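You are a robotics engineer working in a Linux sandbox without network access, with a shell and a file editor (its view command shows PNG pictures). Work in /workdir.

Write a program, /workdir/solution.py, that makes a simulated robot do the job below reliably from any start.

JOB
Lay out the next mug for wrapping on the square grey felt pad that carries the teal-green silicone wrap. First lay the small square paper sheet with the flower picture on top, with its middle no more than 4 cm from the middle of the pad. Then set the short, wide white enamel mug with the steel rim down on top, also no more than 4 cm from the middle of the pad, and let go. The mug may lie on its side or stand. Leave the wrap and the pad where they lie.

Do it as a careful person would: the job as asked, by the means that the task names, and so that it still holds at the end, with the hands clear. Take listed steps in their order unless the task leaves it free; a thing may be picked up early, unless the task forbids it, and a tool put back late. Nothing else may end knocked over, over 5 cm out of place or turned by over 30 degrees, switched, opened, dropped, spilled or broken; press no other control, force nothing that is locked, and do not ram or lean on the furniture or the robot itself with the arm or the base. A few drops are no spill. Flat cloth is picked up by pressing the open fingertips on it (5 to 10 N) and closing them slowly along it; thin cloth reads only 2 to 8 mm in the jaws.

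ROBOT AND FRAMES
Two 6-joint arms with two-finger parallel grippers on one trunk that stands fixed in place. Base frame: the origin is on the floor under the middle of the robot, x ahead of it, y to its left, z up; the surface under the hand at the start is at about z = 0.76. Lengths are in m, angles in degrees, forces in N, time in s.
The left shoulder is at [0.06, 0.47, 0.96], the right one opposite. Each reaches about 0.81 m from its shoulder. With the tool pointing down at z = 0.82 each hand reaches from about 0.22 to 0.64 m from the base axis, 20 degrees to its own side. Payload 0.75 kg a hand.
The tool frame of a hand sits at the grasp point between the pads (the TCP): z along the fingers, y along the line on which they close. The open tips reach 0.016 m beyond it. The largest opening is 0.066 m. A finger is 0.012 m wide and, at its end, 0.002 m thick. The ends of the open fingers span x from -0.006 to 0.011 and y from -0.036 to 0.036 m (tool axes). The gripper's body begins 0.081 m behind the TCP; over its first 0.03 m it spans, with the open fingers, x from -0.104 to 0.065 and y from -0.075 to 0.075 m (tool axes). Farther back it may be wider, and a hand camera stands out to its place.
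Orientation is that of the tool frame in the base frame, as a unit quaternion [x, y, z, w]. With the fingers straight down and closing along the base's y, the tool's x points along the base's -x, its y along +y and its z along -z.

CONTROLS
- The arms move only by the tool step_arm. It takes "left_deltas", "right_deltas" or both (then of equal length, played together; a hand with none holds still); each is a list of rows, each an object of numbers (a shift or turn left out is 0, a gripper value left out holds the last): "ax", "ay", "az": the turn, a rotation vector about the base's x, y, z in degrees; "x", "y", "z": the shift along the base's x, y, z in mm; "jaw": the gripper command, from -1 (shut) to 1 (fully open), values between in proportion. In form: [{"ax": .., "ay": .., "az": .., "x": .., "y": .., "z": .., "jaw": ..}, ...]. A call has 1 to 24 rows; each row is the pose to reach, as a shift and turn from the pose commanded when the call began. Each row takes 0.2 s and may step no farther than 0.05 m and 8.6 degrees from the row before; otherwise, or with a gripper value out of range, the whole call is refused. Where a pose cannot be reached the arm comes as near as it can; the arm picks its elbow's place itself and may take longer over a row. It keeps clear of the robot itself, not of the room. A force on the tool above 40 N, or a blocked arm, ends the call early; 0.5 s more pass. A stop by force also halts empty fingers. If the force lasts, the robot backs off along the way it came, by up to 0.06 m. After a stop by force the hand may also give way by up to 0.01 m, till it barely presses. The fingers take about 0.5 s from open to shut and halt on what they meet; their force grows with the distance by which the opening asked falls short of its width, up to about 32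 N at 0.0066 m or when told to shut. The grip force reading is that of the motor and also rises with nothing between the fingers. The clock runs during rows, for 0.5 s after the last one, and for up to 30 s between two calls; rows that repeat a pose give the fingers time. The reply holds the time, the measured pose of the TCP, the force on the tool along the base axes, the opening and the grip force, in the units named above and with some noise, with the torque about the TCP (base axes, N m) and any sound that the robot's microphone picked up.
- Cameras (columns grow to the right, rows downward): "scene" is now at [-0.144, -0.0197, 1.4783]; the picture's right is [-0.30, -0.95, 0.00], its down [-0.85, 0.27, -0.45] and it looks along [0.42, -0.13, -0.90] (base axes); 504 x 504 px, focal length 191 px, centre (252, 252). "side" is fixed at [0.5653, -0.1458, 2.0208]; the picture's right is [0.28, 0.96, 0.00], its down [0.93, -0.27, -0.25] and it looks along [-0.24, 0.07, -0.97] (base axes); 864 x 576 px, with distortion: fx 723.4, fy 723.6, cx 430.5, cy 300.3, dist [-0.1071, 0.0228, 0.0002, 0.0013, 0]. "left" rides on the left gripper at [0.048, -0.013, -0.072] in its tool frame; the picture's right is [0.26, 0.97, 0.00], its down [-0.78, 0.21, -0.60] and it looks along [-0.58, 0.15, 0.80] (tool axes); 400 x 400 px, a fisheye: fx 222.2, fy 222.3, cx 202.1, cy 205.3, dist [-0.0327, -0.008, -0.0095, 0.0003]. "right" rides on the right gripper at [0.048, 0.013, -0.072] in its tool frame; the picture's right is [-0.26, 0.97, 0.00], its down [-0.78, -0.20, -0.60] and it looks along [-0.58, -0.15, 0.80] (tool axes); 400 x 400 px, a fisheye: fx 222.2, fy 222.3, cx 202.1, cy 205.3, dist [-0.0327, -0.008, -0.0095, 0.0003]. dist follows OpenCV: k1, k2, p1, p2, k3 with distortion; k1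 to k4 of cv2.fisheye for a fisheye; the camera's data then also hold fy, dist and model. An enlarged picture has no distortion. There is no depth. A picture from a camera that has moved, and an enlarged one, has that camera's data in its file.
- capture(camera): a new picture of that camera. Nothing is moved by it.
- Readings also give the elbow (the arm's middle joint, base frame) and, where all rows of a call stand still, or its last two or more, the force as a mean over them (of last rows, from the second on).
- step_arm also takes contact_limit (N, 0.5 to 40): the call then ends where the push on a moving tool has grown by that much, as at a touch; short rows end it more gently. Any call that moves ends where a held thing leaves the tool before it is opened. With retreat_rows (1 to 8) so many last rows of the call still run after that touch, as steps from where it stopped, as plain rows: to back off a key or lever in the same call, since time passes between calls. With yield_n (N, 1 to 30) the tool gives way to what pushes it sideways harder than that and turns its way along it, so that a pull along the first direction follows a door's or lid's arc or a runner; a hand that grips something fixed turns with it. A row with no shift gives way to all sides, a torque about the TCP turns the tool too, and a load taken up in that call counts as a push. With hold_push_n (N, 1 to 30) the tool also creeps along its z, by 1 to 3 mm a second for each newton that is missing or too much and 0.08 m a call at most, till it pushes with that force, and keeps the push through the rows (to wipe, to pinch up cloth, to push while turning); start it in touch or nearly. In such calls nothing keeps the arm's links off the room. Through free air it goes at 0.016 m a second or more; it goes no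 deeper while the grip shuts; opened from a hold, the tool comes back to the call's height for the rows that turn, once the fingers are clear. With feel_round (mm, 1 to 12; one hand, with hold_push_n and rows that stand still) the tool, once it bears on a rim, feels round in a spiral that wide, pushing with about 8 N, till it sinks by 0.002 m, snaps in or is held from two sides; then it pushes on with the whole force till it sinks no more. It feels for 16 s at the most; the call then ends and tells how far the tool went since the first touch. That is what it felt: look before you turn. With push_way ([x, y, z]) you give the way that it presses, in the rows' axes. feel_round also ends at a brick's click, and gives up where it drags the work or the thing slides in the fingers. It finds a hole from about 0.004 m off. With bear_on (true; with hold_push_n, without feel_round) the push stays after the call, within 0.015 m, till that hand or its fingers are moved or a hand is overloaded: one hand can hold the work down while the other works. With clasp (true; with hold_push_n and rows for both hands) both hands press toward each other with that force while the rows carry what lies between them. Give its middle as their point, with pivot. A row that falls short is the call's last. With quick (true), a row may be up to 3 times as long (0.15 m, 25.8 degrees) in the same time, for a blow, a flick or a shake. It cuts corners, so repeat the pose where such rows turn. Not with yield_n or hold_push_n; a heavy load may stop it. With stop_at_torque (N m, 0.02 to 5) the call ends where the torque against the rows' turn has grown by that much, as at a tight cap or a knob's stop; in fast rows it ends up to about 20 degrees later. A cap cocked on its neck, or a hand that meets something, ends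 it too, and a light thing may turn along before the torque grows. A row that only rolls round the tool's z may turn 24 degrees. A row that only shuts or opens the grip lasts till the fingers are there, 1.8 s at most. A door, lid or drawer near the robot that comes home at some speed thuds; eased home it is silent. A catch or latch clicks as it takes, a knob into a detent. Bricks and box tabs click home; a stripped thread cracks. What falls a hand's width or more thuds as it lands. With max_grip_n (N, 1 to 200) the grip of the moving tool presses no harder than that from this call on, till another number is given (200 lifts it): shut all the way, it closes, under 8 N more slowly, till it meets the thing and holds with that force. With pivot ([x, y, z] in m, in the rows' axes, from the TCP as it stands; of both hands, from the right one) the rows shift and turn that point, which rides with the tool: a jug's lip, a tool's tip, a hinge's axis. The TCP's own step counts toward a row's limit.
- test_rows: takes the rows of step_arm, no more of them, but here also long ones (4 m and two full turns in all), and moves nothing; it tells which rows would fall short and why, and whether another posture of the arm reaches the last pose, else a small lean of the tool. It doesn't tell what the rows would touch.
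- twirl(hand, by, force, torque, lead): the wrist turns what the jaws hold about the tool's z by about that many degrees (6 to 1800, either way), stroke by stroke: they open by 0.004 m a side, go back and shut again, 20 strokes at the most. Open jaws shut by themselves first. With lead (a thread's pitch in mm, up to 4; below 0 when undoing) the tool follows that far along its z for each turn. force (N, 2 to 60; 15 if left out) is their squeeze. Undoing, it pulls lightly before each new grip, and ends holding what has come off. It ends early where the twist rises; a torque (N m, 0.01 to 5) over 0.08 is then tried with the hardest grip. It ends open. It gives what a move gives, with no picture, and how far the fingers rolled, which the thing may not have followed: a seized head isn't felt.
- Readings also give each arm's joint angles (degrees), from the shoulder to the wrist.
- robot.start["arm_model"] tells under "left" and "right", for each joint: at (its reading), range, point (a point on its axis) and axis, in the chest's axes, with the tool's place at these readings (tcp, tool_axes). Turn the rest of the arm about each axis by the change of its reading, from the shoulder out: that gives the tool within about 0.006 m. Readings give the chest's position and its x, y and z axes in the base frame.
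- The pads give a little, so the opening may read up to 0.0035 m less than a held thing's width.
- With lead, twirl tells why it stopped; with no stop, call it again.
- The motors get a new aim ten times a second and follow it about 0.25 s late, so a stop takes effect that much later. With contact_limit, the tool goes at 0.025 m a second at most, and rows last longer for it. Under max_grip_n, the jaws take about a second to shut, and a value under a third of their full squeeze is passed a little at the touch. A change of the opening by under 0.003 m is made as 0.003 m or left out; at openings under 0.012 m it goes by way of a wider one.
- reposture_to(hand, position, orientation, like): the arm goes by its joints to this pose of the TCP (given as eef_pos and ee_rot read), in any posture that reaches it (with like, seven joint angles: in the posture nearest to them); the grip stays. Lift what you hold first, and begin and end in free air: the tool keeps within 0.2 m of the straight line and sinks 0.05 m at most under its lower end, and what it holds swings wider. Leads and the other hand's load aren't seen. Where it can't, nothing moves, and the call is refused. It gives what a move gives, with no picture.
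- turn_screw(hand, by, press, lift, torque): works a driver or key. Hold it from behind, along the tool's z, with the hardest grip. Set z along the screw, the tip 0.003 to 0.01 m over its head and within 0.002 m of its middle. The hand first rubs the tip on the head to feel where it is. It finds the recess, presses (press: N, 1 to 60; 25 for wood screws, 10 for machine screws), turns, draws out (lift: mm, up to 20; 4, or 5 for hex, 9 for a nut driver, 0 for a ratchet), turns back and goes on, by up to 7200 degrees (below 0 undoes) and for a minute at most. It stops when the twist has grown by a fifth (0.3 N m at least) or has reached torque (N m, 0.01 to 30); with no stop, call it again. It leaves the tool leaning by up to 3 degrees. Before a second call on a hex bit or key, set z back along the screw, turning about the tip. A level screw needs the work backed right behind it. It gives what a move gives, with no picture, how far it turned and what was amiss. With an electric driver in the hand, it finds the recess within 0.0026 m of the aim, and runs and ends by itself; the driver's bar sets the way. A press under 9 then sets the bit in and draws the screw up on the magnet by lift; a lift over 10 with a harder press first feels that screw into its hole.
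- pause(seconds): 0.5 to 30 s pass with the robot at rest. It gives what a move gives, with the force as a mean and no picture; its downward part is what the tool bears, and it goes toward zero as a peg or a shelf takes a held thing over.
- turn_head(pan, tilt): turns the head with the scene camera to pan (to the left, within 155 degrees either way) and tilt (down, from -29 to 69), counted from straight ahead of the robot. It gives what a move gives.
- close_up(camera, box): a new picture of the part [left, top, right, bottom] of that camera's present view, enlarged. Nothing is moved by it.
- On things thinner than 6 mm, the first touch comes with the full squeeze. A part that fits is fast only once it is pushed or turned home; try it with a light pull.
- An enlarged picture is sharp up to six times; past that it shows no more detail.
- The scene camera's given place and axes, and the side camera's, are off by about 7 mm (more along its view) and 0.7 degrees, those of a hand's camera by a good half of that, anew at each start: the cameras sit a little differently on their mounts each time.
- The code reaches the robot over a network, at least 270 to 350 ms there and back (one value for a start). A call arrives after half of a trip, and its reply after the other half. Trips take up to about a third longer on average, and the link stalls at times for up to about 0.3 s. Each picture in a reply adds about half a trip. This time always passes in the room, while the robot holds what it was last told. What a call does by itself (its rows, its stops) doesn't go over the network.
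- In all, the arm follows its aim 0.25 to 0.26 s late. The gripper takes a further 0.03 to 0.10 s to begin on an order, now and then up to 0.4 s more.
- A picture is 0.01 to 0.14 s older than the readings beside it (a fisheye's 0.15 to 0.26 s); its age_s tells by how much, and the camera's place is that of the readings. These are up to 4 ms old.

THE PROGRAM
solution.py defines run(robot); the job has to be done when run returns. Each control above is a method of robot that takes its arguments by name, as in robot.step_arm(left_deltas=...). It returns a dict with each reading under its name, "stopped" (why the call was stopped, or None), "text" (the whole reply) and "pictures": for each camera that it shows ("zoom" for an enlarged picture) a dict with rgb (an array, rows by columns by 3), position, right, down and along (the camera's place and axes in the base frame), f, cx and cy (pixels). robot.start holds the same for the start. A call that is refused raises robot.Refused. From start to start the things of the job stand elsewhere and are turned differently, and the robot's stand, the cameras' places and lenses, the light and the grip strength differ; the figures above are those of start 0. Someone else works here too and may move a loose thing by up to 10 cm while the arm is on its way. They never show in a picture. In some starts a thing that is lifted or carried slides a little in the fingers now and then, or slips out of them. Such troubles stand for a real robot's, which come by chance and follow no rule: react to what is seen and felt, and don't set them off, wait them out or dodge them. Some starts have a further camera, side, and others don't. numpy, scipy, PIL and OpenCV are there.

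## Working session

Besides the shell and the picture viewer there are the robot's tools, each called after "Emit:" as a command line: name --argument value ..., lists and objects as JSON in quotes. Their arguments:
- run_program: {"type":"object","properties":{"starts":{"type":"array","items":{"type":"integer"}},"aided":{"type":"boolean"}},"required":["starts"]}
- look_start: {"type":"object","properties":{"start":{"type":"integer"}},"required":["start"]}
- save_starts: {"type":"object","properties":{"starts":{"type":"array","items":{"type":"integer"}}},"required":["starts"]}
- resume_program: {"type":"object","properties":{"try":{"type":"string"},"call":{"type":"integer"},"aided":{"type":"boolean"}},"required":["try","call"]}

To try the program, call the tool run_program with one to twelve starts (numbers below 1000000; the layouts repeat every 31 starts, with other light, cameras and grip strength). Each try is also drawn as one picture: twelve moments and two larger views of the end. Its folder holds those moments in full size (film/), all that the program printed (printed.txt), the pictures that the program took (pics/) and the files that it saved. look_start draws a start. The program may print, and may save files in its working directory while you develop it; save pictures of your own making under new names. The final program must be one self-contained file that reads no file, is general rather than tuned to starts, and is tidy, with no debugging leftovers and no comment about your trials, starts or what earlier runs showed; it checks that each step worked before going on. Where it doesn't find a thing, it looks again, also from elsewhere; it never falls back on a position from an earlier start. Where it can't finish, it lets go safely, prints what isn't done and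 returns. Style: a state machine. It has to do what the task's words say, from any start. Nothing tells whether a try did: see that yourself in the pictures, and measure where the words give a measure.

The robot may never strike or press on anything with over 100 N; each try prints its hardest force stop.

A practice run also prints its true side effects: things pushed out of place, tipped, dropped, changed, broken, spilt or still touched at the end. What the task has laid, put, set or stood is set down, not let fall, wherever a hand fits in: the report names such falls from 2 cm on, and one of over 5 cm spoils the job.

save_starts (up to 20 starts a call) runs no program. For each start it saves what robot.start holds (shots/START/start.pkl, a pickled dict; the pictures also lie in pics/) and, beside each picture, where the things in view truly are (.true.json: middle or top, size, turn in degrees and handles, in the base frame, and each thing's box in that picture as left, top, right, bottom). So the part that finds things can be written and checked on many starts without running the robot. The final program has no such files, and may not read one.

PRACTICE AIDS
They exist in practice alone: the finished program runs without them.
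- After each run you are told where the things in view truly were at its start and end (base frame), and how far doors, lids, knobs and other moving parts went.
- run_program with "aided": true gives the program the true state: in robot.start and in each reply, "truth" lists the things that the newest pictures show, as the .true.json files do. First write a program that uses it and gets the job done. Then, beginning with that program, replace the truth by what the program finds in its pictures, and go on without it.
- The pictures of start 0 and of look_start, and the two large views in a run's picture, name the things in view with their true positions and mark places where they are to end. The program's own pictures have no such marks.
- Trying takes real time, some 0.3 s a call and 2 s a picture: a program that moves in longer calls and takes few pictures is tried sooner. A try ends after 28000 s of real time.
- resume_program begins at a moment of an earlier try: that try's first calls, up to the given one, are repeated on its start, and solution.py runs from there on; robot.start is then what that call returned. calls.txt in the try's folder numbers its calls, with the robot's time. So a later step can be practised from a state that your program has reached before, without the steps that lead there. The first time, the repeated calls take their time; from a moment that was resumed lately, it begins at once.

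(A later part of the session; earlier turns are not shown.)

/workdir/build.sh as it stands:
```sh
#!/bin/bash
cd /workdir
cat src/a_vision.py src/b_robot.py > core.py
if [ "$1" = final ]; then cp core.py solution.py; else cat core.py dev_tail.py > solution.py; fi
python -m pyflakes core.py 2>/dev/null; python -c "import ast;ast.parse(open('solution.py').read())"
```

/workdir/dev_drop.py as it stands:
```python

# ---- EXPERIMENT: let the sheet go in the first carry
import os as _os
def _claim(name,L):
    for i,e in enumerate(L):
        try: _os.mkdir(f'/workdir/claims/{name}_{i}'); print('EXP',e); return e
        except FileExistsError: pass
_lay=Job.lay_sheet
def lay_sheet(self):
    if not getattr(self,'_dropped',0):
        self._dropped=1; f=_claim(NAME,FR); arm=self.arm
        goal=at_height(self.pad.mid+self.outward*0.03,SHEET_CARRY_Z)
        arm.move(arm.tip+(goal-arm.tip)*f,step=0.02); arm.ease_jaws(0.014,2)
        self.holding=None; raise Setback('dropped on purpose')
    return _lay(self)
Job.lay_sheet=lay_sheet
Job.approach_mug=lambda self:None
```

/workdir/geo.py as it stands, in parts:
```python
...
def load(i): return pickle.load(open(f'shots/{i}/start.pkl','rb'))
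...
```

```bash
cd /workdir && ls claims && ./build.sh && (echo 'NAME="d2";FR=[0.45,0.55,0.65,0.75]'; cat dev_drop.py) >> solution.py && cat dv.py pin.sh
```

```text
a_0
a_1
a_2
a_3
a_4
a_5
b_0
b_1
b_2
b_3
c_0
c_1
c_2
d1_0
d1_1
d1_2
d1_3
p1_0
p1_1
p1_2
p1_3
p1_4
p1_5
p1_6
p1_7
p1_8
p2_0
p2_1
p2_2
p2_3
p2_4
p2_5
import json,glob,pickle,numpy as np,sys
from PIL import Image
from core import *
def cam(run,n):
    mine=sorted(glob.glob(f'runs/{run}/r[0-9]*.pkl')); theirs=[p for p in sorted(glob.glob(f'runs/{run}/pics/*.png')) if '/000_' not in p]
    f=theirs[mine.index(f'runs/{run}/r{n:03d}.pkl')]
    c=json.load(open(f[:-4]+'.json'))
    for k in('position','right','down','along'): c[k]=np.array(c[k])
    c['rgb']=np.array(Image.open(f).convert('RGB')); return c
def st(run,n): return pickle.load(open(f'runs/{run}/r{n:03d}.pkl','rb'))
def show(ims,cols,sz=400,labels=None):
    from mont import mont
    out=[]
    for a in ims:
        if isinstance(a,dict): a=a['rgb']
        if a.dtype!=np.uint8: a=(np.clip(a*(0.85 if a.ndim==3 else 1/max(a.max(),1e-9)),0,1)*255).astype(np.uint8)
        i=Image.fromarray(a).convert('RGB');k=sz/max(i.size);out.append(i.resize((int(i.size[0]*k),int(i.size[1]*k)),Image.LANCZOS))
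    mont(out,cols,'/tmp/m.png',labels or ['']*len(out))
for r in "$@"; do echo "== $r"; grep -E "hold_push_n': 5|sight_sheet|lift_sheet|lay_sheet" $r/log.txt | awk '/hold_push/ && /jaw/{ if(prev!=""){print ""; print prev; prev=""}; for(i=1;i<=NF;i++) if($i=="op") printf " %s:%s/%s%s", $1,$(i+1),$(i+2),(/stopped/?" STOP":""); next} /sight_sheet/{match($0,/corner.*/); prev=substr($0,RSTART); next} /lift_sheet|lay_sheet/{printf " | %s", substr($0,1,40)}'; echo; done
```

Emit:
run_program --starts '[22,23,24,25]' --aided true

```text
start 22: the program ran to its end; ended at 70 s after 47 calls; force stops 0; side effects: none; picture: runs/022_start22/film.png
truly, at the start (base frame, m): coaster transfer sheet middle [0.4, 0.21, 0.761], its own corners [[0.447, 0.262, 0.762], [0.453, 0.163, 0.761], [0.353, 0.157, 0.762], [0.348, 0.257, 0.762]], 100% lying open; pressing pad middle [0.323, 0.024, 0.766], turned 87.0 degrees; enamel mug middle [0.321, -0.37, 0.799], turned 180.0 degrees; teal silicone wrap hook bar middle [0.318, -0.09, 0.776], turned 88.0 degrees; teal silicone wrap hasp middle [0.327, 0.134, 0.786], turned to 124.0 degrees (shut 0.0, open -80.0); teal silicone wrap latch bar middle [0.327, 0.135, 0.776], turned 88.0 degrees; teal silicone wrap middle [0.323, 0.024, 0.774], its own corners [[0.378, -0.082, 0.778], [0.387, 0.126, 0.778], [0.268, 0.13, 0.778], [0.259, -0.078, 0.778]], 100% lying open; butcher paper sheet middle [0.59, -0.216, 0.76], its own corners [[0.572, -0.067, 0.76], [0.47, -0.307, 0.761], [0.608, -0.365, 0.761], [0.71, -0.126, 0.76]], 100% lying open; tumbler lid middle [0.592, 0.088, 0.768], turned -70.0 degrees; steel tumbler middle [0.739, 0.019, 0.802], turned -64.0 degrees; button guard middle [0.77, 0.18, 0.956],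 slid to 0.0 (shut 0.0, open 0.022); basket release button middle [0.771, 0.181, 0.95], slid to -0.0 (shut 0.0, open 0.005); tumbler transfer paper middle [0.745, 0.016, 0.806], its own corners [[0.684, -0.033, 0.838], [0.7, -0.051, 0.806], [0.831, 0.022, 0.812], [0.813, 0.044, 0.839]], 30% lying open; air fryer timer dial middle [0.797, 0.242, 1.045], turned to 0.0 degrees (shut 0.0, open 300.0)
truly, at the end (base frame, m): coaster transfer sheet middle [0.325, 0.032, 0.776], its own corners [[0.361, 0.093, 0.777], [0.385, -0.004, 0.776], [0.288, -0.029, 0.776], [0.277, 0.061, 0.78]], 100% lying open; pressing pad middle [0.323, 0.024, 0.766], turned 87.0 degrees; enamel mug middle [0.321, -0.37, 0.799], turned 180.0 degrees; oven glove middle [0.342, 0.771, 0.774], turned -86.0 degrees; coaster blank middle [0.58, -0.62, 0.762], turned -84.0 degrees; trivet middle [0.63, -0.47, 0.769], turned -85.0 degrees; narrow heat tape roll middle [0.645, 0.602, 0.824], turned 43.0 degrees; tape drum middle [0.647, 0.6, 0.825], turned to -0.0 degrees (shut 0.0, open 360.0); tape dispenser middle [0.634, 0.588, 0.801], turned 43.0 degrees
truly, parts that move: teal silicone wrap hasp turns from 0 (shut) to -80 (open) degrees: 124 at the start, 124 to 124.1 on the way, 124.1 at the end; button guard slides from 0 (shut) to 22 (open) mm: 0 at the start, 0 to 0 on the way, 0 at the end; basket release button slides from 0 (shut) to 5 (open) mm: -0 at the start, -0 to -0 on the way, -0 at the end; air fryer timer dial turns from 0 (shut) to 300 (open) degrees: 0 at the start, 0 to 0 on the way, 0 at the end; tape drum turns from 0 (shut) to 360 (open) degrees: -0 at the start, -0 to -0 on the way, -0 at the end; air fryer drawer slides from 0 (shut) to 235 (open) mm: 0 at the start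, 0 to 0 on the way, 0 at the end
EXP 0.55
lay_sheet: dropped on purpose
Not done: the mug is not seen standing within 4 cm of the pad's middle

start 23: the program ran to its end; ended at 75 s after 48 calls; force stops 0; side effects: none; picture: runs/022_start23/film.png
truly, at the start (base frame, m): coaster transfer sheet middle [0.4, 0.21, 0.761], its own corners [[0.447, 0.262, 0.762], [0.453, 0.163, 0.761], [0.353, 0.157, 0.762], [0.348, 0.257, 0.762]], 100% lying open; pressing pad middle [0.368, -0.033, 0.766], turned 83.0 degrees; enamel mug middle [0.364, -0.293, 0.799], turned 177.0 degrees; teal silicone wrap hook bar middle [0.356, -0.147, 0.776], turned 84.0 degrees; teal silicone wrap hasp middle [0.38, 0.077, 0.786], turned to 124.0 degrees (shut 0.0, open -80.0); teal silicone wrap latch bar middle [0.38, 0.077, 0.776], turned 84.0 degrees; teal silicone wrap middle [0.368, -0.033, 0.774], its own corners [[0.416, -0.143, 0.778], [0.438, 0.064, 0.778], [0.32, 0.077, 0.778], [0.298, -0.13, 0.778]], 100% lying open; butcher paper sheet middle [0.59, -0.216, 0.76], its own corners [[0.572, -0.067, 0.76], [0.47, -0.307, 0.761], [0.608, -0.365, 0.761], [0.71, -0.126, 0.76]], 100% lying open; tumbler lid middle [0.592, 0.088, 0.768], turned -70.0 degrees; trivet middle [0.63, -0.47, 0.769], turned -85.0 degrees; button guard middle [0.77, 0.18, 0.956], slid to 0.0 (shut 0.0, open 0.022); basket release button middle [0.771, 0.181, 0.95], slid to -0.0 (shut 0.0, open 0.005)
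truly, at the end (base frame, m): coaster transfer sheet middle [0.369, -0.036, 0.775], its own corners [[0.413, 0.019, 0.778], [0.424, -0.081, 0.775], [0.325, -0.091, 0.776], [0.323, 0.002, 0.778]], 100% lying open; pressing pad middle [0.345, -0.06, 0.766], turned 82.0 degrees; enamel mug middle [0.364, -0.293, 0.799], turned 177.0 degrees; oven glove middle [0.342, 0.771, 0.774], turned -86.0 degrees; coaster blank middle [0.58, -0.62, 0.762], turned -84.0 degrees; narrow heat tape roll middle [0.645, 0.602, 0.824], turned 43.0 degrees; tape drum middle [0.647, 0.6, 0.825], turned to -0.0 degrees (shut 0.0, open 360.0); tape dispenser middle [0.634, 0.588, 0.801], turned 43.0 degrees; trivet middle [0.63, -0.47, 0.769], turned -85.0 degrees; teal silicone wrap hook bar middle [0.328, -0.177, 0.776], turned 83.0 degrees
truly, parts that move: teal silicone wrap hasp turns from 0 (shut) to -80 (open) degrees: 124 at the start, 124 to 124.2 on the way, 124.2 at the end; button guard slides from 0 (shut) to 22 (open) mm: 0 at the start, 0 to 0 on the way, 0 at the end; basket release button slides from 0 (shut) to 5 (open) mm: -0 at the start, -0 to -0 on the way, -0 at the end; tape drum turns from 0 (shut) to 360 (open) degrees: -0 at the start, -0 to -0 on the way, -0 at the end; air fryer drawer slides from 0 (shut) to 235 (open) mm: 0 at the start, 0 to 0 on the way, 0 at the end
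EXP 0.75
lay_sheet: dropped on purpose
Not done: the mug is not seen standing within 4 cm of the pad's middle

start 24: the program ran to its end; ended at 240 s after 180 calls; force stops 0; side effects: none; picture: runs/022_start24/film.png
truly, at the start (base frame, m): coaster transfer sheet middle [0.45, 0.16, 0.761], its own corners [[0.497, 0.212, 0.762], [0.503, 0.113, 0.761], [0.403, 0.107, 0.762], [0.397, 0.207, 0.762]], 100% lying open; pressing pad middle [0.359, -0.056, 0.766], turned 96.0 degrees; enamel mug middle [0.444, -0.405, 0.799], turned 103.0 degrees; teal silicone wrap hook bar middle [0.374, -0.17, 0.776], turned 98.0 degrees; teal silicone wrap hasp middle [0.345, 0.053, 0.786], turned to 124.0 degrees (shut 0.0, open -80.0); teal silicone wrap latch bar middle [0.345, 0.054, 0.776], turned 98.0 degrees; teal silicone wrap middle [0.359, -0.056, 0.774], its own corners [[0.432, -0.151, 0.778], [0.404, 0.055, 0.778], [0.286, 0.039, 0.778], [0.314, -0.167, 0.778]], 100% lying open; butcher paper sheet middle [0.64, -0.266, 0.76], its own corners [[0.622, -0.117, 0.76], [0.52, -0.356, 0.761], [0.659, -0.415, 0.761], [0.76, -0.176, 0.76]], 100% lying open; tumbler lid middle [0.642, 0.038, 0.768], turned -70.0 degrees; trivet middle [0.68, -0.52, 0.769], turned -85.0 degrees
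truly, at the end (base frame, m): coaster transfer sheet middle [0.353, -0.04, 0.778], its own corners [[0.384, 0.023, 0.775], [0.415, -0.071, 0.772], [0.326, -0.102, 0.79], [0.299, -0.013, 0.79]], 100% lying open; pressing pad middle [0.359, -0.056, 0.766], turned 96.0 degrees; enamel mug middle [0.444, -0.405, 0.799], turned 103.0 degrees; oven glove middle [0.392, 0.721, 0.774], turned -86.0 degrees; teal silicone wrap hook bar middle [0.307, -0.217, 0.766], turned 96.0 degrees; narrow heat tape roll middle [0.695, 0.553, 0.824], turned 43.0 degrees; tape drum middle [0.697, 0.55, 0.825], turned to -0.0 degrees (shut 0.0, open 360.0); tape dispenser middle [0.684, 0.538, 0.801], turned 43.0 degrees; coaster blank middle [0.63, -0.67, 0.762], turned -84.0 degrees; trivet middle [0.68, -0.52, 0.769], turned -85.0 degrees
truly, parts that move: teal silicone wrap hasp turns from 0 (shut) to -80 (open) degrees: 124 at the start, 124 to 124.2 on the way, 124.2 at the end; tape drum turns from 0 (shut) to 360 (open) degrees: -0 at the start, -0 to -0 on the way, -0 at the end; basket release button slides from 0 (shut) to 5 (open) mm: -0 at the start, -0 to -0 on the way, -0 at the end; button guard slides from 0 (shut) to 22 (open) mm: 0 at the start, 0 to 0 on the way, 0 at the end; air fryer timer dial turns from 0 (shut) to 300 (open) degrees: 0 at the start, 0 to 0 on the way, 0 at the end
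EXP 0.45
lay_sheet: dropped on purpose
survey: the pad is not to be seen
survey: the pad is not to be seen
survey: the pad is not to be seen
survey: the pad is not to be seen
survey: the pad is not to be seen
survey: the pad is not to be seen
survey: the pad is not to be seen
Not done: the sheet is not seen within 4 cm of the pad's middle; the mug is not seen standing within 4 cm of the pad's middle

start 25: the program ran to its end; ended at 93 s after 60 calls; force stops 0; side effects: none; picture: runs/022_start25/film.png
truly, at the start (base frame, m): coaster transfer sheet middle [0.45, 0.16, 0.761], its own corners [[0.497, 0.212, 0.762], [0.503, 0.113, 0.761], [0.403, 0.107, 0.762], [0.398, 0.207, 0.762]], 100% lying open; pressing pad middle [0.417, -0.065, 0.766], turned -106.0 degrees; enamel mug middle [0.318, -0.385, 0.799], turned 166.0 degrees; teal silicone wrap hasp middle [0.389, -0.172, 0.786], turned to 124.1 degrees (shut 0.0, open -80.0); teal silicone wrap latch bar middle [0.389, -0.172, 0.776], turned -104.0 degrees; teal silicone wrap middle [0.417, -0.065, 0.774], its own corners [[0.385, 0.05, 0.778], [0.333, -0.151, 0.778], [0.449, -0.181, 0.778], [0.501, 0.021, 0.778]], 100% lying open; teal silicone wrap hook bar middle [0.446, 0.046, 0.776], turned -104.0 degrees; butcher paper sheet middle [0.64, -0.266, 0.76], its own corners [[0.622, -0.117, 0.76], [0.52, -0.357, 0.761], [0.658, -0.415, 0.761], [0.76, -0.176, 0.76]], 100% lying open; tumbler lid middle [0.642, 0.038, 0.768], turned -70.0 degrees
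truly, at the end (base frame, m): coaster transfer sheet middle [0.389, -0.097, 0.775], its own corners [[0.437, -0.046, 0.777], [0.44, -0.145, 0.776], [0.34, -0.149, 0.776], [0.347, -0.058, 0.779]], 100% lying open; pressing pad middle [0.384, -0.108, 0.766], turned -108.0 degrees; enamel mug middle [0.318, -0.385, 0.799], turned 166.0 degrees; oven glove middle [0.392, 0.721, 0.774], turned -86.0 degrees; teal silicone wrap hasp middle [0.345, -0.217, 0.786], turned to 124.3 degrees (shut 0.0, open -80.0); teal silicone wrap latch bar middle [0.345, -0.217, 0.776], turned -108.0 degrees; narrow heat tape roll middle [0.695, 0.552, 0.824], turned 43.0 degrees; tape drum middle [0.697, 0.55, 0.825], turned to -0.0 degrees (shut 0.0, open 360.0); tape dispenser middle [0.684, 0.538, 0.801], turned 43.0 degrees; coaster blank middle [0.63, -0.67, 0.762], turned -84.0 degrees; trivet middle [0.68, -0.52, 0.769], turned -85.0 degrees
truly, parts that move: teal silicone wrap hasp turns from 0 (shut) to -80 (open) degrees: 124.1 at the start, 124.1 to 124.3 on the way, 124.3 at the end; tape drum turns from 0 (shut) to 360 (open) degrees: -0 at the start, -0 to -0 on the way, -0 at the end; basket release button slides from 0 (shut) to 5 (open) mm: -0 at the start, -0 to -0 on the way, -0 at the end; button guard slides from 0 (shut) to 22 (open) mm: 0 at the start, 0 to 0 on the way, 0 at the end
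EXP 0.65
lay_sheet: dropped on purpose
Not done: the mug is not seen standing within 4 cm of the pad's middle
```

```bash
cd /workdir && for s in 22 23 25; do echo "=== $s"; sed -n '/dropped on purpose/,$p' runs/022_start$s/log.txt | grep -vE "fingers_offset" | cut -c1-230 | head -48; done
```

```text
=== 22
=== 23
=== 25
```

View /workdir/runs/022_start25/film.png

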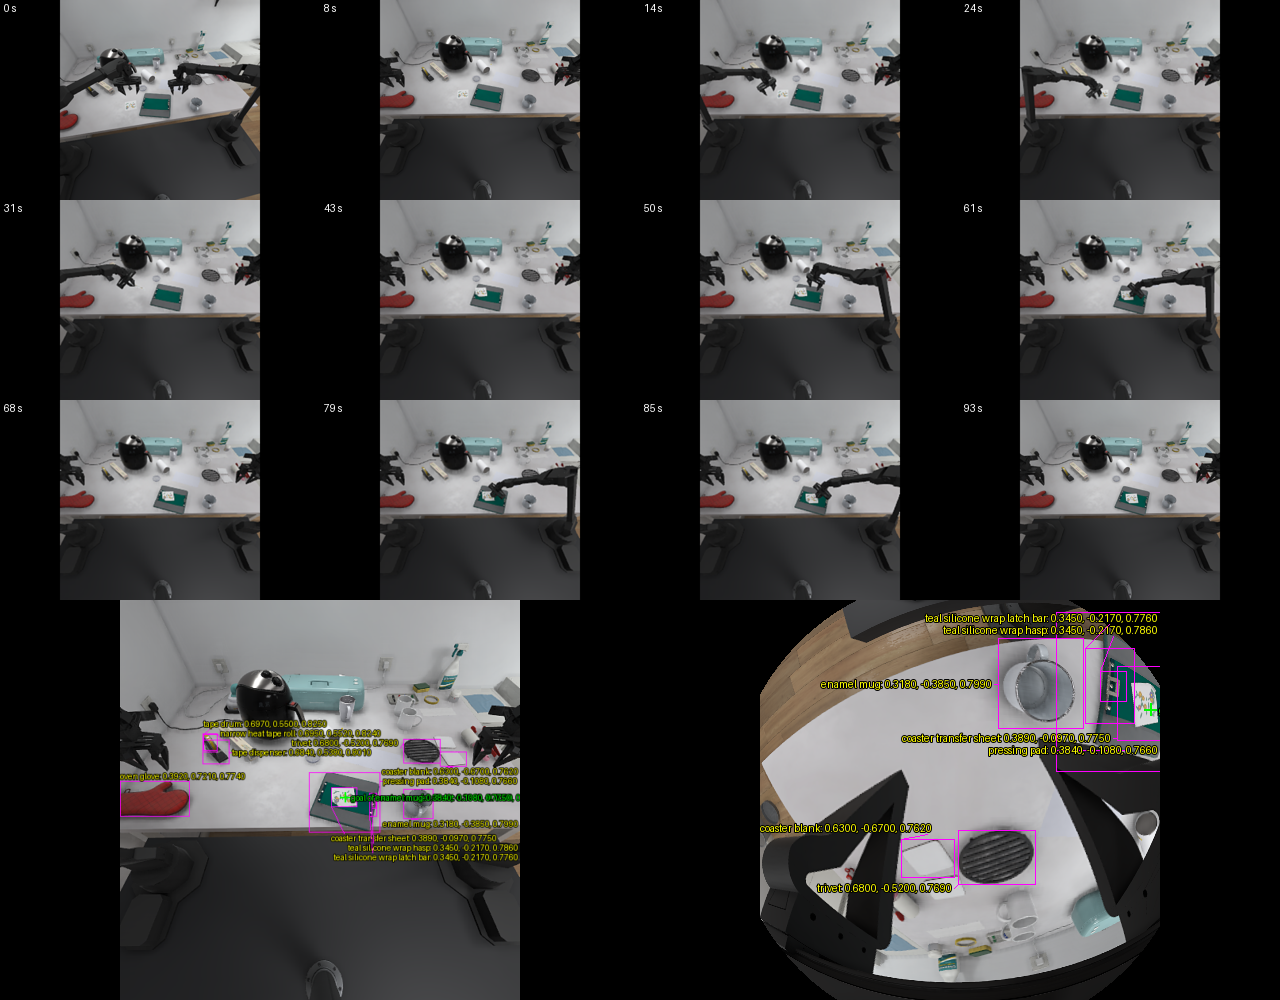

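```bash
cd /workdir && for s in 22 23 24 25; do echo "=== $s"; sed -n '/recover ->/,$p' runs/022_start$s/log.txt | grep -vE "fingers_offset" | cut -c1-210 | head -38; done
```

```text
=== 22
* recover -> survey 1.6s 
  27 t36.6 left n1 {'z': 14.8}  -> [0.3243, 0.1491, 0.9509] F [1.2, 0.2, -10.4] op 0.0137 0.0  
  28 t39.7 left n11 {'x': 0.2, 'y': 370.9, 'z': 64.1, 'ax': 20.7, 'ay': 9.6, 'az': -49.0, 'jaw': 1.0}  -> [0.3233, 0.5151, 1.0304] F [-10.3, -3.7, -6.9] op 0.0655 0.1  
  29 t39.7 close_up scene S [0.415, 0.097, 0.775] [17, 12, 13, 22] 1.0 M [0.321, -0.37, 0.799] 180.0 0 P [0.323, 0.024, 0.766]
* find_pad -> ([0.322, 0.014, 0.776], 87.0000) 0.8s 
  30 t39.7 close_up scene S [0.415, 0.097, 0.775] [17, 12, 13, 22] 1.0 M [0.321, -0.37, 0.799] 180.0 0 P [0.323, 0.024, 0.766]
* find -> None 0.3s 
  31 t39.7 close_up scene S [0.415, 0.097, 0.775] [17, 12, 13, 22] 1.0 M [0.321, -0.37, 0.799] 180.0 0 P [0.323, 0.024, 0.766]
* flower_spots -> ([0.4205, 0.0875, 0.765]) 0.1s 
  32 t39.7 close_up scene S [0.415, 0.097, 0.775] [17, 12, 13, 22] 1.0 M [0.321, -0.37, 0.799] 180.0 0 P [0.323, 0.024, 0.766]
* find -> ([0.4135, 0.0855, 0.777], 16.0000) 0.4s 
* survey -> approach_sheet 12.7s 
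  33 t39.7 capture left S [0.415, 0.097, 0.775] [17, 12, 13, 22] 1.0 M [0.321, -0.37, 0.799] 180.0 0 P [0.323, 0.024, 0.766]
  34 t46.2 left n11 {'x': 65.5, 'y': -336.9, 'z': -168.4, 'ax': 3.0, 'ay': 0.4, 'az': 42.3, 'jaw': 1.0}  -> [0.3866, 0.1861, 0.8609] F [-11.5, 9.8, 1.3] op 0.0655 0.1  
  35 t46.2 capture left S [0.415, 0.097, 0.775] [17, 12, 13, 22] 1.0 M [0.321, -0.37, 0.799] 180.0 0 P [0.323, 0.024, 0.766]
* sight_sheet -> None 2.9s tip [0.3884, 0.1763, 0.853] err [0.0059, -0.0077, 0.0071] [1.4, 1.5, -4.7] corner 0.0196 lat -0.0429 roll -3.3
  36 t46.2 close_up scene S [0.415, 0.097, 0.775] [17, 12, 13, 22] 1.0 M [0.321, -0.37, 0.799] 180.0 0 P [0.323, 0.024, 0.766]
* find -> ([0.4135, 0.0855, 0.777], 16.0000) 0.3s 
* approach_sheet -> slide_sheet 13.4s 
  37 t49.8 left n4 {'x': -6.7, 'y': -107.6, 'z': -41.9, 'ax': -17.6, 'ay': -15.2, 'az': 5.0, 'jaw': -1.0}  -> [0.3835, 0.0758, 0.8248] F [2.2, -2.1, 4.7] op 0.0 26.0  
  38 t51.4 left n4 {'x': -3.6, 'y': 2.7, 'z': -32.8, 'ax': 1.1, 'ay': -1.2, 'az': -0.2}  -> [0.3804, 0.0775, 0.7913] F [2.4, 0.1, 6.4] op 0.0 25.6  
  39 t53.8 left n8 {} {'hold_push_n': 2, 'push_way': [0, 0, -1]} -> [0.3808, 0.077, 0.7909] F [0.6, -0.2, 7.7] op 0.0 25.9  
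  40 t59.4 left n24 {'x': -91.5, 'y': -71.5} {'hold_push_n': 2, 'push_way': [0, 0, -1]} -> [0.2941, 0.0092, 0.7895] F [-1.9, 16.2, 7.2] op 0.0 25.3  
  41 t61.2 left n5 {'z': 60.0}  -> [0.2853, 0.0135, 0.8219] F [-0.4, 1.0, -9.7] op 0.0 25.6  
* slide_sheet -> survey 84.1s 
  42 t62.8 left n4 {'z': 132.3}  -> [0.2877, 0.0047, 0.9533] F [0.0, -1.0, -9.1] op 0.0 25.6  
  43 t66.7 left n15 {'x': 36.8, 'y': 515.3, 'z': 61.7, 'ax': 18.6, 'ay': 9.6, 'az': -46.3, 'jaw': 1.0}  -> [0.3211, 0.5149, 1.0386] F [-10.2, -3.2, -7.9] op 0.066 0.0  
  44 t66.7 close_up scene S [0.325, 0.032, 0.776] [16, 15, 15, 19] 1.0 M [0.321, -0.37, 0.799] 180.0 0 P [0.323, 0.024, 0.766]
* find_pad -> ([0.324, 0.014, 0.776], 85.5000) 0.6s 
  45 t66.7 close_up scene S [0.325, 0.032, 0.776] [16, 15, 15, 19] 1.0 M [0.321, -0.37, 0.799] 180.0 0 P [0.323, 0.024, 0.766]
* find -> ([0.324, 0.023, 0.777], 14.0000) 0.2s 
  46 t66.7 close_up scene S [0.325, 0.032, 0.776] [16, 15, 15, 19] 1.0 M [0.321, -0.37, 0.799] 180.0 0 P [0.323, 0.024, 0.766]
  47 t66.7 close_up scene S [0.325, 0.032, 0.776] [16, 15, 15, 19] 1.0 M [0.321, -0.37, 0.799] 180.0 0 P [0.323, 0.024, 0.766]
* look_at_mug -> [0.3311, -0.3768, 0.837] 1.7s 
* survey -> <lambda> 16.0s 
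=== 23
* recover -> survey 2.7s 
  27 t41.0 left n1 {'z': 16.2}  -> [0.3471, 0.065, 0.9505] F [-0.4, 2.2, -9.2] op 0.0143 0.1  
  28 t44.7 left n14 {'x': -22.6, 'y': 455.0, 'z': 64.5, 'ax': 17.3, 'ay': 9.9, 'az': -46.1, 'jaw': 1.0}  -> [0.3247, 0.5152, 1.0343] F [-11.5, -2.8, -7.9] op 0.066 0.1  
  29 t44.7 close_up scene S [0.41, 0.014, 0.776] [20, 13, 14, 19] 1.0 M [0.364, -0.293, 0.799] 177.0 0 P [0.368, -0.033, 0.766]
* find_pad -> ([0.386, -0.036, 0.776], 84.0000) 1.0s 
  30 t44.7 close_up scene S [0.41, 0.014, 0.776] [20, 13, 14, 19] 1.0 M [0.364, -0.293, 0.799] 177.0 0 P [0.368, -0.033, 0.766]
* find -> None 0.3s 
  31 t44.7 close_up scene S [0.41, 0.014, 0.776] [20, 13, 14, 19] 1.0 M [0.364, -0.293, 0.799] 177.0 0 P [0.368, -0.033, 0.766]
* flower_spots -> ([0.4421, 0.0283, 0.765]) 0.1s 
  32 t44.7 close_up scene S [0.41, 0.014, 0.776] [20, 13, 14, 19] 1.0 M [0.364, -0.293, 0.799] 177.0 0 P [0.368, -0.033, 0.766]
* find -> ([0.4281, 0.0123, 0.777], 5.0000) 0.3s 
* survey -> approach_sheet 17.2s 
  33 t44.7 capture right S [0.41, 0.014, 0.776] [20, 13, 14, 19] 1.0 M [0.364, -0.293, 0.799] 177.0 0 P [0.368, -0.033, 0.766]
  34 t52.2 right n14 {'x': 88.3, 'y': 437.6, 'z': -154.5, 'ax': -0.8, 'az': -37.0, 'jaw': 1.0}  -> [0.4094, -0.0882, 0.8615] F [-14.3, -16.7, -1.2] op 0.066 0.1  
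  35 t52.2 capture right S [0.41, 0.014, 0.776] [20, 13, 14, 19] 1.0 M [0.364, -0.293, 0.799] 177.0 0 P [0.368, -0.033, 0.766]
* sight_sheet -> None 1.8s tip [0.4237, -0.0909, 0.852] err [0.0177, -0.0052, 0.0056] [0.0, 0.0, -3.0] corner 0.0190 lat 0.0591 roll -1.2
  36 t52.2 close_up scene S [0.41, 0.014, 0.776] [20, 13, 14, 19] 1.0 M [0.364, -0.293, 0.799] 177.0 0 P [0.368, -0.033, 0.766]
* find -> ([0.4281, 0.0123, 0.777], 5.0000) 0.2s 
* approach_sheet -> slide_sheet 11.1s 
  37 t55.9 right n4 {'x': -21.6, 'y': 72.5, 'z': -41.0, 'ax': 17.1, 'ay': -12.5, 'az': 2.8, 'jaw': -1.0}  -> [0.3914, -0.0122, 0.8168] F [7.4, 9.6, 0.7] op 0.0 23.0  
  38 t57.4 right n3 {'x': -3.6, 'y': -3.5, 'z': -23.3, 'ax': 1.2, 'ay': 0.6, 'az': 0.1}  -> [0.3864, -0.0123, 0.8027] F [2.5, 3.4, 5.8] op 0.0 22.6  
  39 t58.5 right n1 {'x': 1.4, 'y': -3.4, 'z': -9.2, 'ax': -1.0, 'ay': 0.8, 'az': 0.2}  -> [0.3871, -0.0171, 0.7914] F [-3.0, -2.4, 3.4] op 0.0 22.7  
  40 t61.0 right n8 {} {'hold_push_n': 2, 'push_way': [0, 0, -1]} -> [0.3878, -0.017, 0.7893] F [-7.1, -8.0, 10.0] op 0.0 23.2  
  41 t64.5 right n13 {'x': -42.1, 'y': -48.3} {'hold_push_n': 2, 'push_way': [0, 0, -1]} -> [0.3538, -0.0589, 0.789] F [14.0, 15.4, 7.5] op 0.0 22.6  
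  42 t66.4 right n5 {'z': 60.0}  -> [0.3419, -0.0734, 0.8178] F [-1.1, -2.1, -9.5] op 0.0 22.9  
* slide_sheet -> survey 65.7s 
  43 t68.0 right n4 {'z': 136.5}  -> [0.3452, -0.0662, 0.9549] F [1.0, -1.2, -8.9] op 0.0 22.8  
  44 t71.7 right n14 {'x': -20.7, 'y': -453.8, 'z': 60.1, 'ax': -16.8, 'ay': 5.1, 'az': 34.2, 'jaw': 1.0}  -> [0.3242, -0.5159, 1.0335] F [-7.4, 1.9, -7.2] op 0.0658 0.0  
  45 t71.7 close_up scene S [0.369, -0.036, 0.775] [17, 14, 15, 17] 1.0 M [0.364, -0.293, 0.799] 177.0 0 P [0.345, -0.06, 0.766]
* find_pad -> ([0.368, -0.062, 0.776], 82.5000) 0.6s 
  46 t71.7 close_up scene S [0.369, -0.036, 0.775] [17, 14, 15, 17] 1.0 M [0.364, -0.293, 0.799] 177.0 0 P [0.345, -0.06, 0.766]
* find -> ([0.387, -0.038, 0.777], 6.0000) 0.2s 
  47 t71.7 close_up scene S [0.369, -0.036, 0.775] [17, 14, 15, 17] 1.0 M [0.364, -0.293, 0.799] 177.0 0 P [0.345, -0.06, 0.766]
  48 t71.7 close_up scene S [0.369, -0.036, 0.775] [17, 14, 15, 17] 1.0 M [0.364, -0.293, 0.799] 177.0 0 P [0.345, -0.06, 0.766]
* look_at_mug -> [0.3999, -0.2998, 0.837] 1.8s 
* survey -> <lambda> 15.6s 
=== 24
* recover -> survey 1.9s 
  27 t37.5 left n1 {'z': 14.1}  -> [0.373, 0.1014, 0.9481] F [-1.3, 1.1, -9.0] op 0.0139 0.0  
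  28 t40.9 left n13 {'x': -48.5, 'y': 418.6, 'z': 66.9, 'ax': 16.1, 'ay': 12.9, 'az': -39.9, 'jaw': 1.0}  -> [0.3257, 0.5139, 1.0308] F [-7.3, -1.4, -8.0] op 0.0653 0.0  
  29 t40.9 close_up scene S [0.433, 0.059, 0.777] [12, 11, 20, 23] 1.0 M [0.444, -0.405, 0.799] 103.0 0 P [0.359, -0.056, 0.766]
* find_pad -> ([0.354, -0.052, 0.776], 96.0000) 1.0s 
  30 t40.9 close_up scene S [0.433, 0.059, 0.777] [12, 11, 20, 23] 1.0 M [0.444, -0.405, 0.799] 103.0 0 P [0.359, -0.056, 0.766]
* find -> None 0.2s 
  31 t40.9 close_up scene S [0.433, 0.059, 0.777] [12, 11, 20, 23] 1.0 M [0.444, -0.405, 0.799] 103.0 0 P [0.359, -0.056, 0.766]
* flower_spots -> ([0.435, 0.0637, 0.765]) 0.2s 
  32 t40.9 close_up scene S [0.433, 0.059, 0.777] [12, 11, 20, 23] 1.0 M [0.444, -0.405, 0.799] 103.0 0 P [0.359, -0.056, 0.766]
* find -> ([0.429, 0.0607, 0.777], 8.0000) 0.3s 
* survey -> approach_sheet 15.3s 
  33 t40.9 capture left S [0.433, 0.059, 0.777] [12, 11, 20, 23] 1.0 M [0.444, -0.405, 0.799] 103.0 0 P [0.359, -0.056, 0.766]
  34 t47.5 left n12 {'x': 79.5, 'y': -360.3, 'z': -168.8, 'ax': 3.4, 'ay': 0.2, 'az': 41.4, 'jaw': 1.0}  -> [0.4019, 0.161, 0.8649] F [-12.9, 12.2, -1.2] op 0.0653 0.1  
  35 t47.5 capture left S [0.433, 0.059, 0.777] [12, 11, 20, 23] 1.0 M [0.444, -0.405, 0.799] 103.0 0 P [0.359, -0.056, 0.766]
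* sight_sheet -> None 2.0s tip [0.3941, 0.1611, 0.856] err [-0.0041, 0.0037, 0.0059] [-2.5, 2.0, 5.1] corner 0.0054 lat -0.0413 roll -0.5
  36 t47.5 close_up scene S [0.433, 0.059, 0.777] [12, 11, 20, 23] 1.0 M [0.444, -0.405, 0.799] 103.0 0 P [0.359, -0.056, 0.766]
* find -> ([0.429, 0.0607, 0.777], 8.0000) 0.2s 
* approach_sheet -> slide_sheet 11.4s 
  37 t51.0 left n4 {'x': 11.8, 'y': -126.3, 'z': -44.7, 'ax': -13.1, 'ay': -16.2, 'az': -4.3, 'jaw': -1.0}  -> [0.4147, 0.0366, 0.8186] F [-10.3, 15.7, 2.7] op 0.0 26.0  
  38 t52.4 left n3 {'x': -1.0, 'y': -1.9, 'z': -25.4, 'ax': -1.6, 'ay': 0.7, 'az': -1.5}  -> [0.4157, 0.0287, 0.7981] F [2.0, -4.0, 5.3] op 0.0 25.6  
  39 t53.4 left n1 {'x': -2.0, 'y': 6.0, 'z': -4.9, 'ax': 0.6, 'ay': 1.1}  -> [0.4141, 0.0334, 0.793] F [1.7, -2.4, 3.4] op 0.0 25.5  
  40 t55.9 left n8 {} {'hold_push_n': 2, 'push_way': [0, 0, -1]} -> [0.4136, 0.0343, 0.7865] F [-0.1, -0.6, 10.1] op 0.0 25.7  
  41 t59.5 left n14 {'x': -37.5, 'y': -56.3} {'hold_push_n': 2, 'push_way': [0, 0, -1]} -> [0.3831, -0.0155, 0.7868] F [-7.2, 20.0, 7.9] op 0.0 25.4  
  42 t63.1 left n14 {'x': -37.5, 'y': -56.3} {'hold_push_n': 2, 'push_way': [0, 0, -1]} -> [0.3472, -0.0714, 0.787] F [-6.6, 23.8, 8.1] op 0.0 25.6  
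  43 t65.0 left n5 {'z': 60.0}  -> [0.3372, -0.0683, 0.811] F [-0.1, 1.7, -8.7] op 0.0 26.2  
* slide_sheet -> survey 101.6s 
  44 t66.8 left n5 {'z': 143.7}  -> [0.3398, -0.0763, 0.9603] F [-3.3, 6.3, -8.2] op 0.0 25.2  
  45 t71.3 left n18 {'x': -15.3, 'y': 596.3, 'z': 54.7, 'ax': 15.0, 'ay': 9.0, 'az': -36.3, 'jaw': 1.0}  -> [0.3216, 0.5161, 1.0432] F [-12.3, -3.9, -7.3] op 0.0657 0.0  
  46 t71.3 close_up scene S [0.353, -0.04, 0.778] [14, 11, 29, 29] 1.0 M [0.444, -0.405, 0.799] 103.0 0 P [0.359, -0.056, 0.766]
* find_pad -> None 0.6s 
  47 t71.3 close_up scene S [0.353, -0.04, 0.778] [14, 11, 29, 29] 1.0 M [0.444, -0.405, 0.799] 103.0 0 P [0.359, -0.056, 0.766]
* find_pad -> None 0.3s 
  48 t71.3 close_up scene S [0.353, -0.04, 0.778] [14, 11, 29, 29] 1.0 M [0.444, -0.405, 0.799] 103.0 0 P [0.359, -0.056, 0.766]
* find_pad -> None 0.4s 
  50 t75.5 capture scene S [0.353, -0.04, 0.778] [14, 11, 29, 29] 1.0 M [0.444, -0.405, 0.799] 103.0 0 P [0.359, -0.056, 0.766]
  51 t75.5 close_up scene S [0.353, -0.04, 0.778] [14, 11, 29, 29] 1.0 M [0.444, -0.405, 0.799] 103.0 0 P [0.359, -0.056, 0.766]
* find_pad -> None 0.4s 
=== 25
* recover -> survey 2.0s 
  27 t38.9 left n1 {'z': 9.8}  -> [0.3982, 0.0498, 0.9496] F [-5.2, 5.1, -6.5] op 0.0141 0.0  
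  28 t42.5 left n14 {'x': -73.7, 'y': 470.2, 'z': 65.4, 'ax': 20.3, 'ay': 8.4, 'az': -49.3, 'jaw': 1.0}  -> [0.3279, 0.5145, 1.0247] F [2.3, -0.4, -9.2] op 0.0659 0.0  
  29 t42.5 close_up scene S [0.461, -0.006, 0.777] [24, 13, 13, 22] 1.0 M [0.318, -0.385, 0.799] 166.0 0 P [0.417, -0.065, 0.766]
* find_pad -> ([0.412, -0.07, 0.776], 75.0000) 0.9s 
  30 t42.5 close_up scene S [0.461, -0.006, 0.777] [24, 13, 13, 22] 1.0 M [0.318, -0.385, 0.799] 166.0 0 P [0.417, -0.065, 0.766]
* find -> None 0.2s 
  31 t42.5 close_up scene S [0.461, -0.006, 0.777] [24, 13, 13, 22] 1.0 M [0.318, -0.385, 0.799] 166.0 0 P [0.417, -0.065, 0.766]
* flower_spots -> ([0.4641, -0.0081, 0.765]) 0.2s 
  32 t42.5 close_up scene S [0.461, -0.006, 0.777] [24, 13, 13, 22] 1.0 M [0.318, -0.385, 0.799] 166.0 0 P [0.417, -0.065, 0.766]
* find -> ([0.4571, -0.0101, 0.777], 3.0000) 0.3s 
* survey -> approach_sheet 15.2s 
  33 t42.5 capture right S [0.461, -0.006, 0.777] [24, 13, 13, 22] 1.0 M [0.318, -0.385, 0.799] 166.0 0 P [0.417, -0.065, 0.766]
  34 t49.6 right n14 {'x': 109.3, 'y': 414.4, 'z': -154.4, 'ax': -0.9, 'az': -40.6, 'jaw': 1.0}  -> [0.4324, -0.1089, 0.861] F [-14.9, -15.5, -1.2] op 0.0659 0.0  
  35 t49.6 capture right S [0.461, -0.006, 0.777] [24, 13, 13, 22] 1.0 M [0.318, -0.385, 0.799] 166.0 0 P [0.417, -0.065, 0.766]
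* sight_sheet -> None 2.2s tip [0.4178, -0.112, 0.8516] err [-0.0114, -0.0059, 0.0056] [0.0, 0.0, -4.6] corner 0.0009 lat 0.0368 roll -1.2
  36 t49.6 close_up scene S [0.461, -0.006, 0.777] [24, 13, 13, 22] 1.0 M [0.318, -0.385, 0.799] 166.0 0 P [0.417, -0.065, 0.766]
* find -> ([0.4571, -0.0101, 0.777], 3.0000) 0.2s 
* approach_sheet -> slide_sheet 13.1s 
  37 t53.1 right n4 {'x': 15.1, 'y': 69.9, 'z': -40.5, 'ax': 16.1, 'ay': -13.6, 'az': 4.3, 'jaw': -1.0}  -> [0.4516, -0.0379, 0.8243] F [2.8, 2.9, 5.3] op 0.0 25.2  
  38 t54.7 right n4 {'x': -4.1, 'y': -1.1, 'z': -30.8, 'ax': 1.1, 'ay': 1.3, 'az': 0.7}  -> [0.4456, -0.036, 0.7939] F [3.0, 4.9, 5.5] op 0.0 25.7  
  39 t57.2 right n8 {} {'hold_push_n': 2, 'push_way': [0, 0, -1]} -> [0.4462, -0.0355, 0.7897] F [-1.1, -0.3, 8.1] op 0.0 26.5  
  40 t61.0 right n15 {'x': -45.1, 'y': -59.9} {'hold_push_n': 2, 'push_way': [0, 0, -1]} -> [0.4055, -0.0882, 0.7902] F [12.9, 14.9, 6.4] op 0.0 25.5  
  41 t62.9 right n5 {'z': 60.0}  -> [0.3945, -0.1009, 0.8207] F [-1.6, -1.3, -9.1] op 0.0 26.0  
* slide_sheet -> survey 65.0s 
  42 t64.5 right n4 {'z': 133.5}  -> [0.3996, -0.0977, 0.9536] F [-0.2, -1.8, -9.1] op 0.0 26.3  
  43 t68.1 right n13 {'x': -75.1, 'y': -422.3, 'z': 61.4, 'ax': -17.7, 'ay': 5.4, 'az': 35.9, 'jaw': 1.0}  -> [0.3272, -0.5149, 1.0298] F [0.0, -0.1, -9.7] op 0.0659 0.0  
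  44 t68.1 close_up scene S [0.414, -0.067, 0.776] [18, 14, 14, 19] 1.0 M [0.318, -0.385, 0.799] 166.0 0 P [0.393, -0.097, 0.766]
* find_pad -> ([0.388, -0.102, 0.776], 73.5000) 0.6s 
  45 t68.1 close_up scene S [0.414, -0.067, 0.776] [18, 14, 14, 19] 1.0 M [0.318, -0.385, 0.799] 166.0 0 P [0.393, -0.097, 0.766]
* find -> ([0.411, -0.072, 0.777], 2.0000) 0.2s 
* survey -> approach_sheet 11.7s 
  46 t68.1 capture right S [0.414, -0.067, 0.776] [18, 14, 14, 19] 1.0 M [0.318, -0.385, 0.799] 166.0 0 P [0.393, -0.097, 0.766]
  47 t73.5 right n12 {'x': 60.9, 'y': 349.7, 'z': -167.8, 'ax': -4.0, 'ay': -0.1, 'az': -41.4, 'jaw': 1.0}  -> [0.384, -0.1714, 0.8664] F [-12.9, -11.6, 0.2] op 0.0659 0.0  
  48 t73.5 capture right S [0.414, -0.067, 0.776] [18, 14, 14, 19] 1.0 M [0.318, -0.385, 0.799] 166.0 0 P [0.393, -0.097, 0.766]
* sight_sheet -> None 2.2s tip [0.3726, -0.1765, 0.8572] err [-0.0082, -0.0076, 0.006] [0.0, 0.0, -3.0] corner -0.0001 lat 0.0403 roll -1.5
  49 t73.5 close_up scene S [0.414, -0.067, 0.776] [18, 14, 14, 19] 1.0 M [0.318, -0.385, 0.799] 166.0 0 P [0.393, -0.097, 0.766]
* find -> ([0.411, -0.072, 0.777], 2.0000) 0.2s 
```

```bash
cd /workdir && python - <<'E'
import pickle,numpy as np
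s=pickle.load(open('shots/0/start.pkl','rb')) if __import__('os').path.exists('shots/0/start.pkl') else None
for h in('left','right'): print(h,s['arm_model'][h]['range'])
E
ls runs | tail -30; for r in runs/018*; do echo $r; cat $r/printed.txt | head -8; done; sed -n '/recover ->/,$p' runs/018_start*/log.txt | grep -E "close_up|hold_push|sight_sheet" | cut -c1-170 | head -30
```

```text
left [[-175.0, 175.0], [-104.0, 70.0], [0.0, 0.0], [2.0, 178.0], [-175.0, 175.0], [-105.0, 126.0], [-175.0, 175.0]]
right [[-175.0, 175.0], [-104.0, 70.0], [0.0, 0.0], [2.0, 178.0], [-175.0, 175.0], [-105.0, 126.0], [-175.0, 175.0]]
016_start12
017_start14
017_start15
017_start16
017_start17
017_start18
017_start19
017_start20
017_start21
018_start1015
018_start1016
018_start1017
018_start1018
018_start1019
018_start1020
018_start1021
018_start1022
018_start1023
019_start1015
019_start1017
019_start1018
019_start1021
019_start1022
019_start1023
020_start10
021_start10
022_start22
022_start23
022_start24
022_start25
runs/018_start1015
EXP ('free', 0.022)
d 0.0231 0.005/2.7/Fz7.1 0.0013/32.8/Fz6.7
shut [0.398, 0.216, 0.77] 1.0 [0, 19, 28, 0]
HELD 0.0011 32.8
lift [0.385, 0.223, 0.86] 0.72 [93, 46, 105, 137]
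Done.
runs/018_start1016
EXP ('fast', 0.022)
d 0.0230 0.0014/32.9/Fz8.7
shut [0.442, 0.164, 0.775] 0.99 [22, 27, 23, 0]
HELD 0.0014 32.7
lift [0.437, 0.171, 0.872] 0.9 [107, 78, 122, 137]
Done.
runs/018_start1017
EXP ('fastfree', 0.022)
d 0.0239 0.0014/24.4/Fz8.1
shut [0.443, 0.161, 0.762] 1.0 [8, 2, 1, 1]
HELD 0.0014 23.6
lift [0.439, 0.169, 0.866] 0.84 [109, 64, 105, 137]
Done.
runs/018_start1018
EXP ('free', 0.022)
d 0.0268 0.006/0.1/Fz-0.4STOP 0.0/25.8/Fz1.2 0.0/26.3/Fz3.3
shut [0.46, 0.168, 0.761] 1.0 [1, 1, 1, -1]
LOST the sheet has stayed down
lift [0.457, 0.172, 0.761] 1.0 [1, 0, 1, 1]
Done.
runs/018_start1019
EXP ('fastfree', 0.022)
d 0.0206 0.0011/33.1/Fz8.2
shut [0.445, 0.215, 0.761] 1.0 [3, 0, 1, -1]
HELD 0.0011 32.5
lift [0.426, 0.227, 0.856] 0.61 [87, 36, 104, 140]
Done.
runs/018_start1020
EXP ('fastfree', 0.022)
d 0.0250 0.0013/32.7/Fz6.9
shut [0.439, 0.207, 0.77] 1.0 [25, 21, 2, 1]
HELD 0.0013 32.8
lift [0.43, 0.222, 0.859] 0.67 [92, 43, 104, 139]
Done.
runs/018_start1021
EXP ('free', 0.022)
d 0.0248 0.0047/0.0/Fz1.6STOP 0.0015/30.4/Fz2.9 0.0015/29.8/Fz2.8
shut [0.394, 0.164, 0.761] 1.0 [1, 1, 0, 0]
HELD 0.0015 29.8
lift [0.385, 0.168, 0.864] 0.81 [100, 59, 110, 137]
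Done.
runs/018_start1022
EXP ('fast', 0.022)
d 0.0189 0.001/32.8/Fz12.3
shut [0.445, 0.214, 0.761] 1.0 [1, 1, 1, -1]
HELD 0.001 33.3
lift [0.429, 0.227, 0.85] 0.63 [80, 31, 98, 133]
Done.
runs/018_start1023
EXP ('fast', 0.022)
d 0.0239 0.0013/32.7/Fz9.2
shut [0.399, 0.217, 0.768] 1.0 [0, 14, 25, 0]
HELD 0.0013 33.1
lift [0.386, 0.222, 0.862] 0.76 [98, 51, 105, 135]
Done.
```

```bash
cd /workdir && sed -n 34,44p runs/022_start23/calls.txt | cut -c1-200; cat > x_sl2.py <<'E'
import numpy as np
def run(robot):
    def T(tag):
        r=robot.capture(camera='right'); t=r['truth']; t=t.get('things',t) if isinstance(t,dict) else t
        d={x['name']:x for x in t}
        print(tag,[(k[-10:],d[k]['centre']) for k in('coaster transfer sheet','pressing pad','teal silicone wrap') if k in d])
    def go(rows,**k):
        r=robot.step_arm(right_deltas=rows,**k); print(r['right_eef_pos'],r['right_ft_force'],r['stopped']); return r
    T('0')
    if MODE=='p1':
        go([{'x':0}]*8,hold_push_n=1,push_way=[0,0,-1])
        go([{'x':-42*i/13,'y':-48*i/13} for i in range(1,14)],hold_push_n=1,push_way=[0,0,-1])
    if MODE=='pos':
        go([{'x':0}]*8,hold_push_n=1,push_way=[0,0,-1])
        for k in range(4):
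            go([{'x':-10.5*i/4,'y':-12*i/4,'z':UPZ*i/4} for i in range(1,5)]); T(k)
    T('1')
    go([{'z':12*i} for i in range(1,6)])
    T('2')
E
(echo "MODE='p1'"; cat x_sl2.py) > solution.py
```

```text
34 52.2 s step_arm
35 52.5 s capture
36 53.8 s close_up
37 55.9 s step_arm
38 57.4 s step_arm
39 58.5 s step_arm
40 61.0 s step_arm
41 64.5 s step_arm
42 66.4 s step_arm
43 68.0 s step_arm
44 71.7 s step_arm
```

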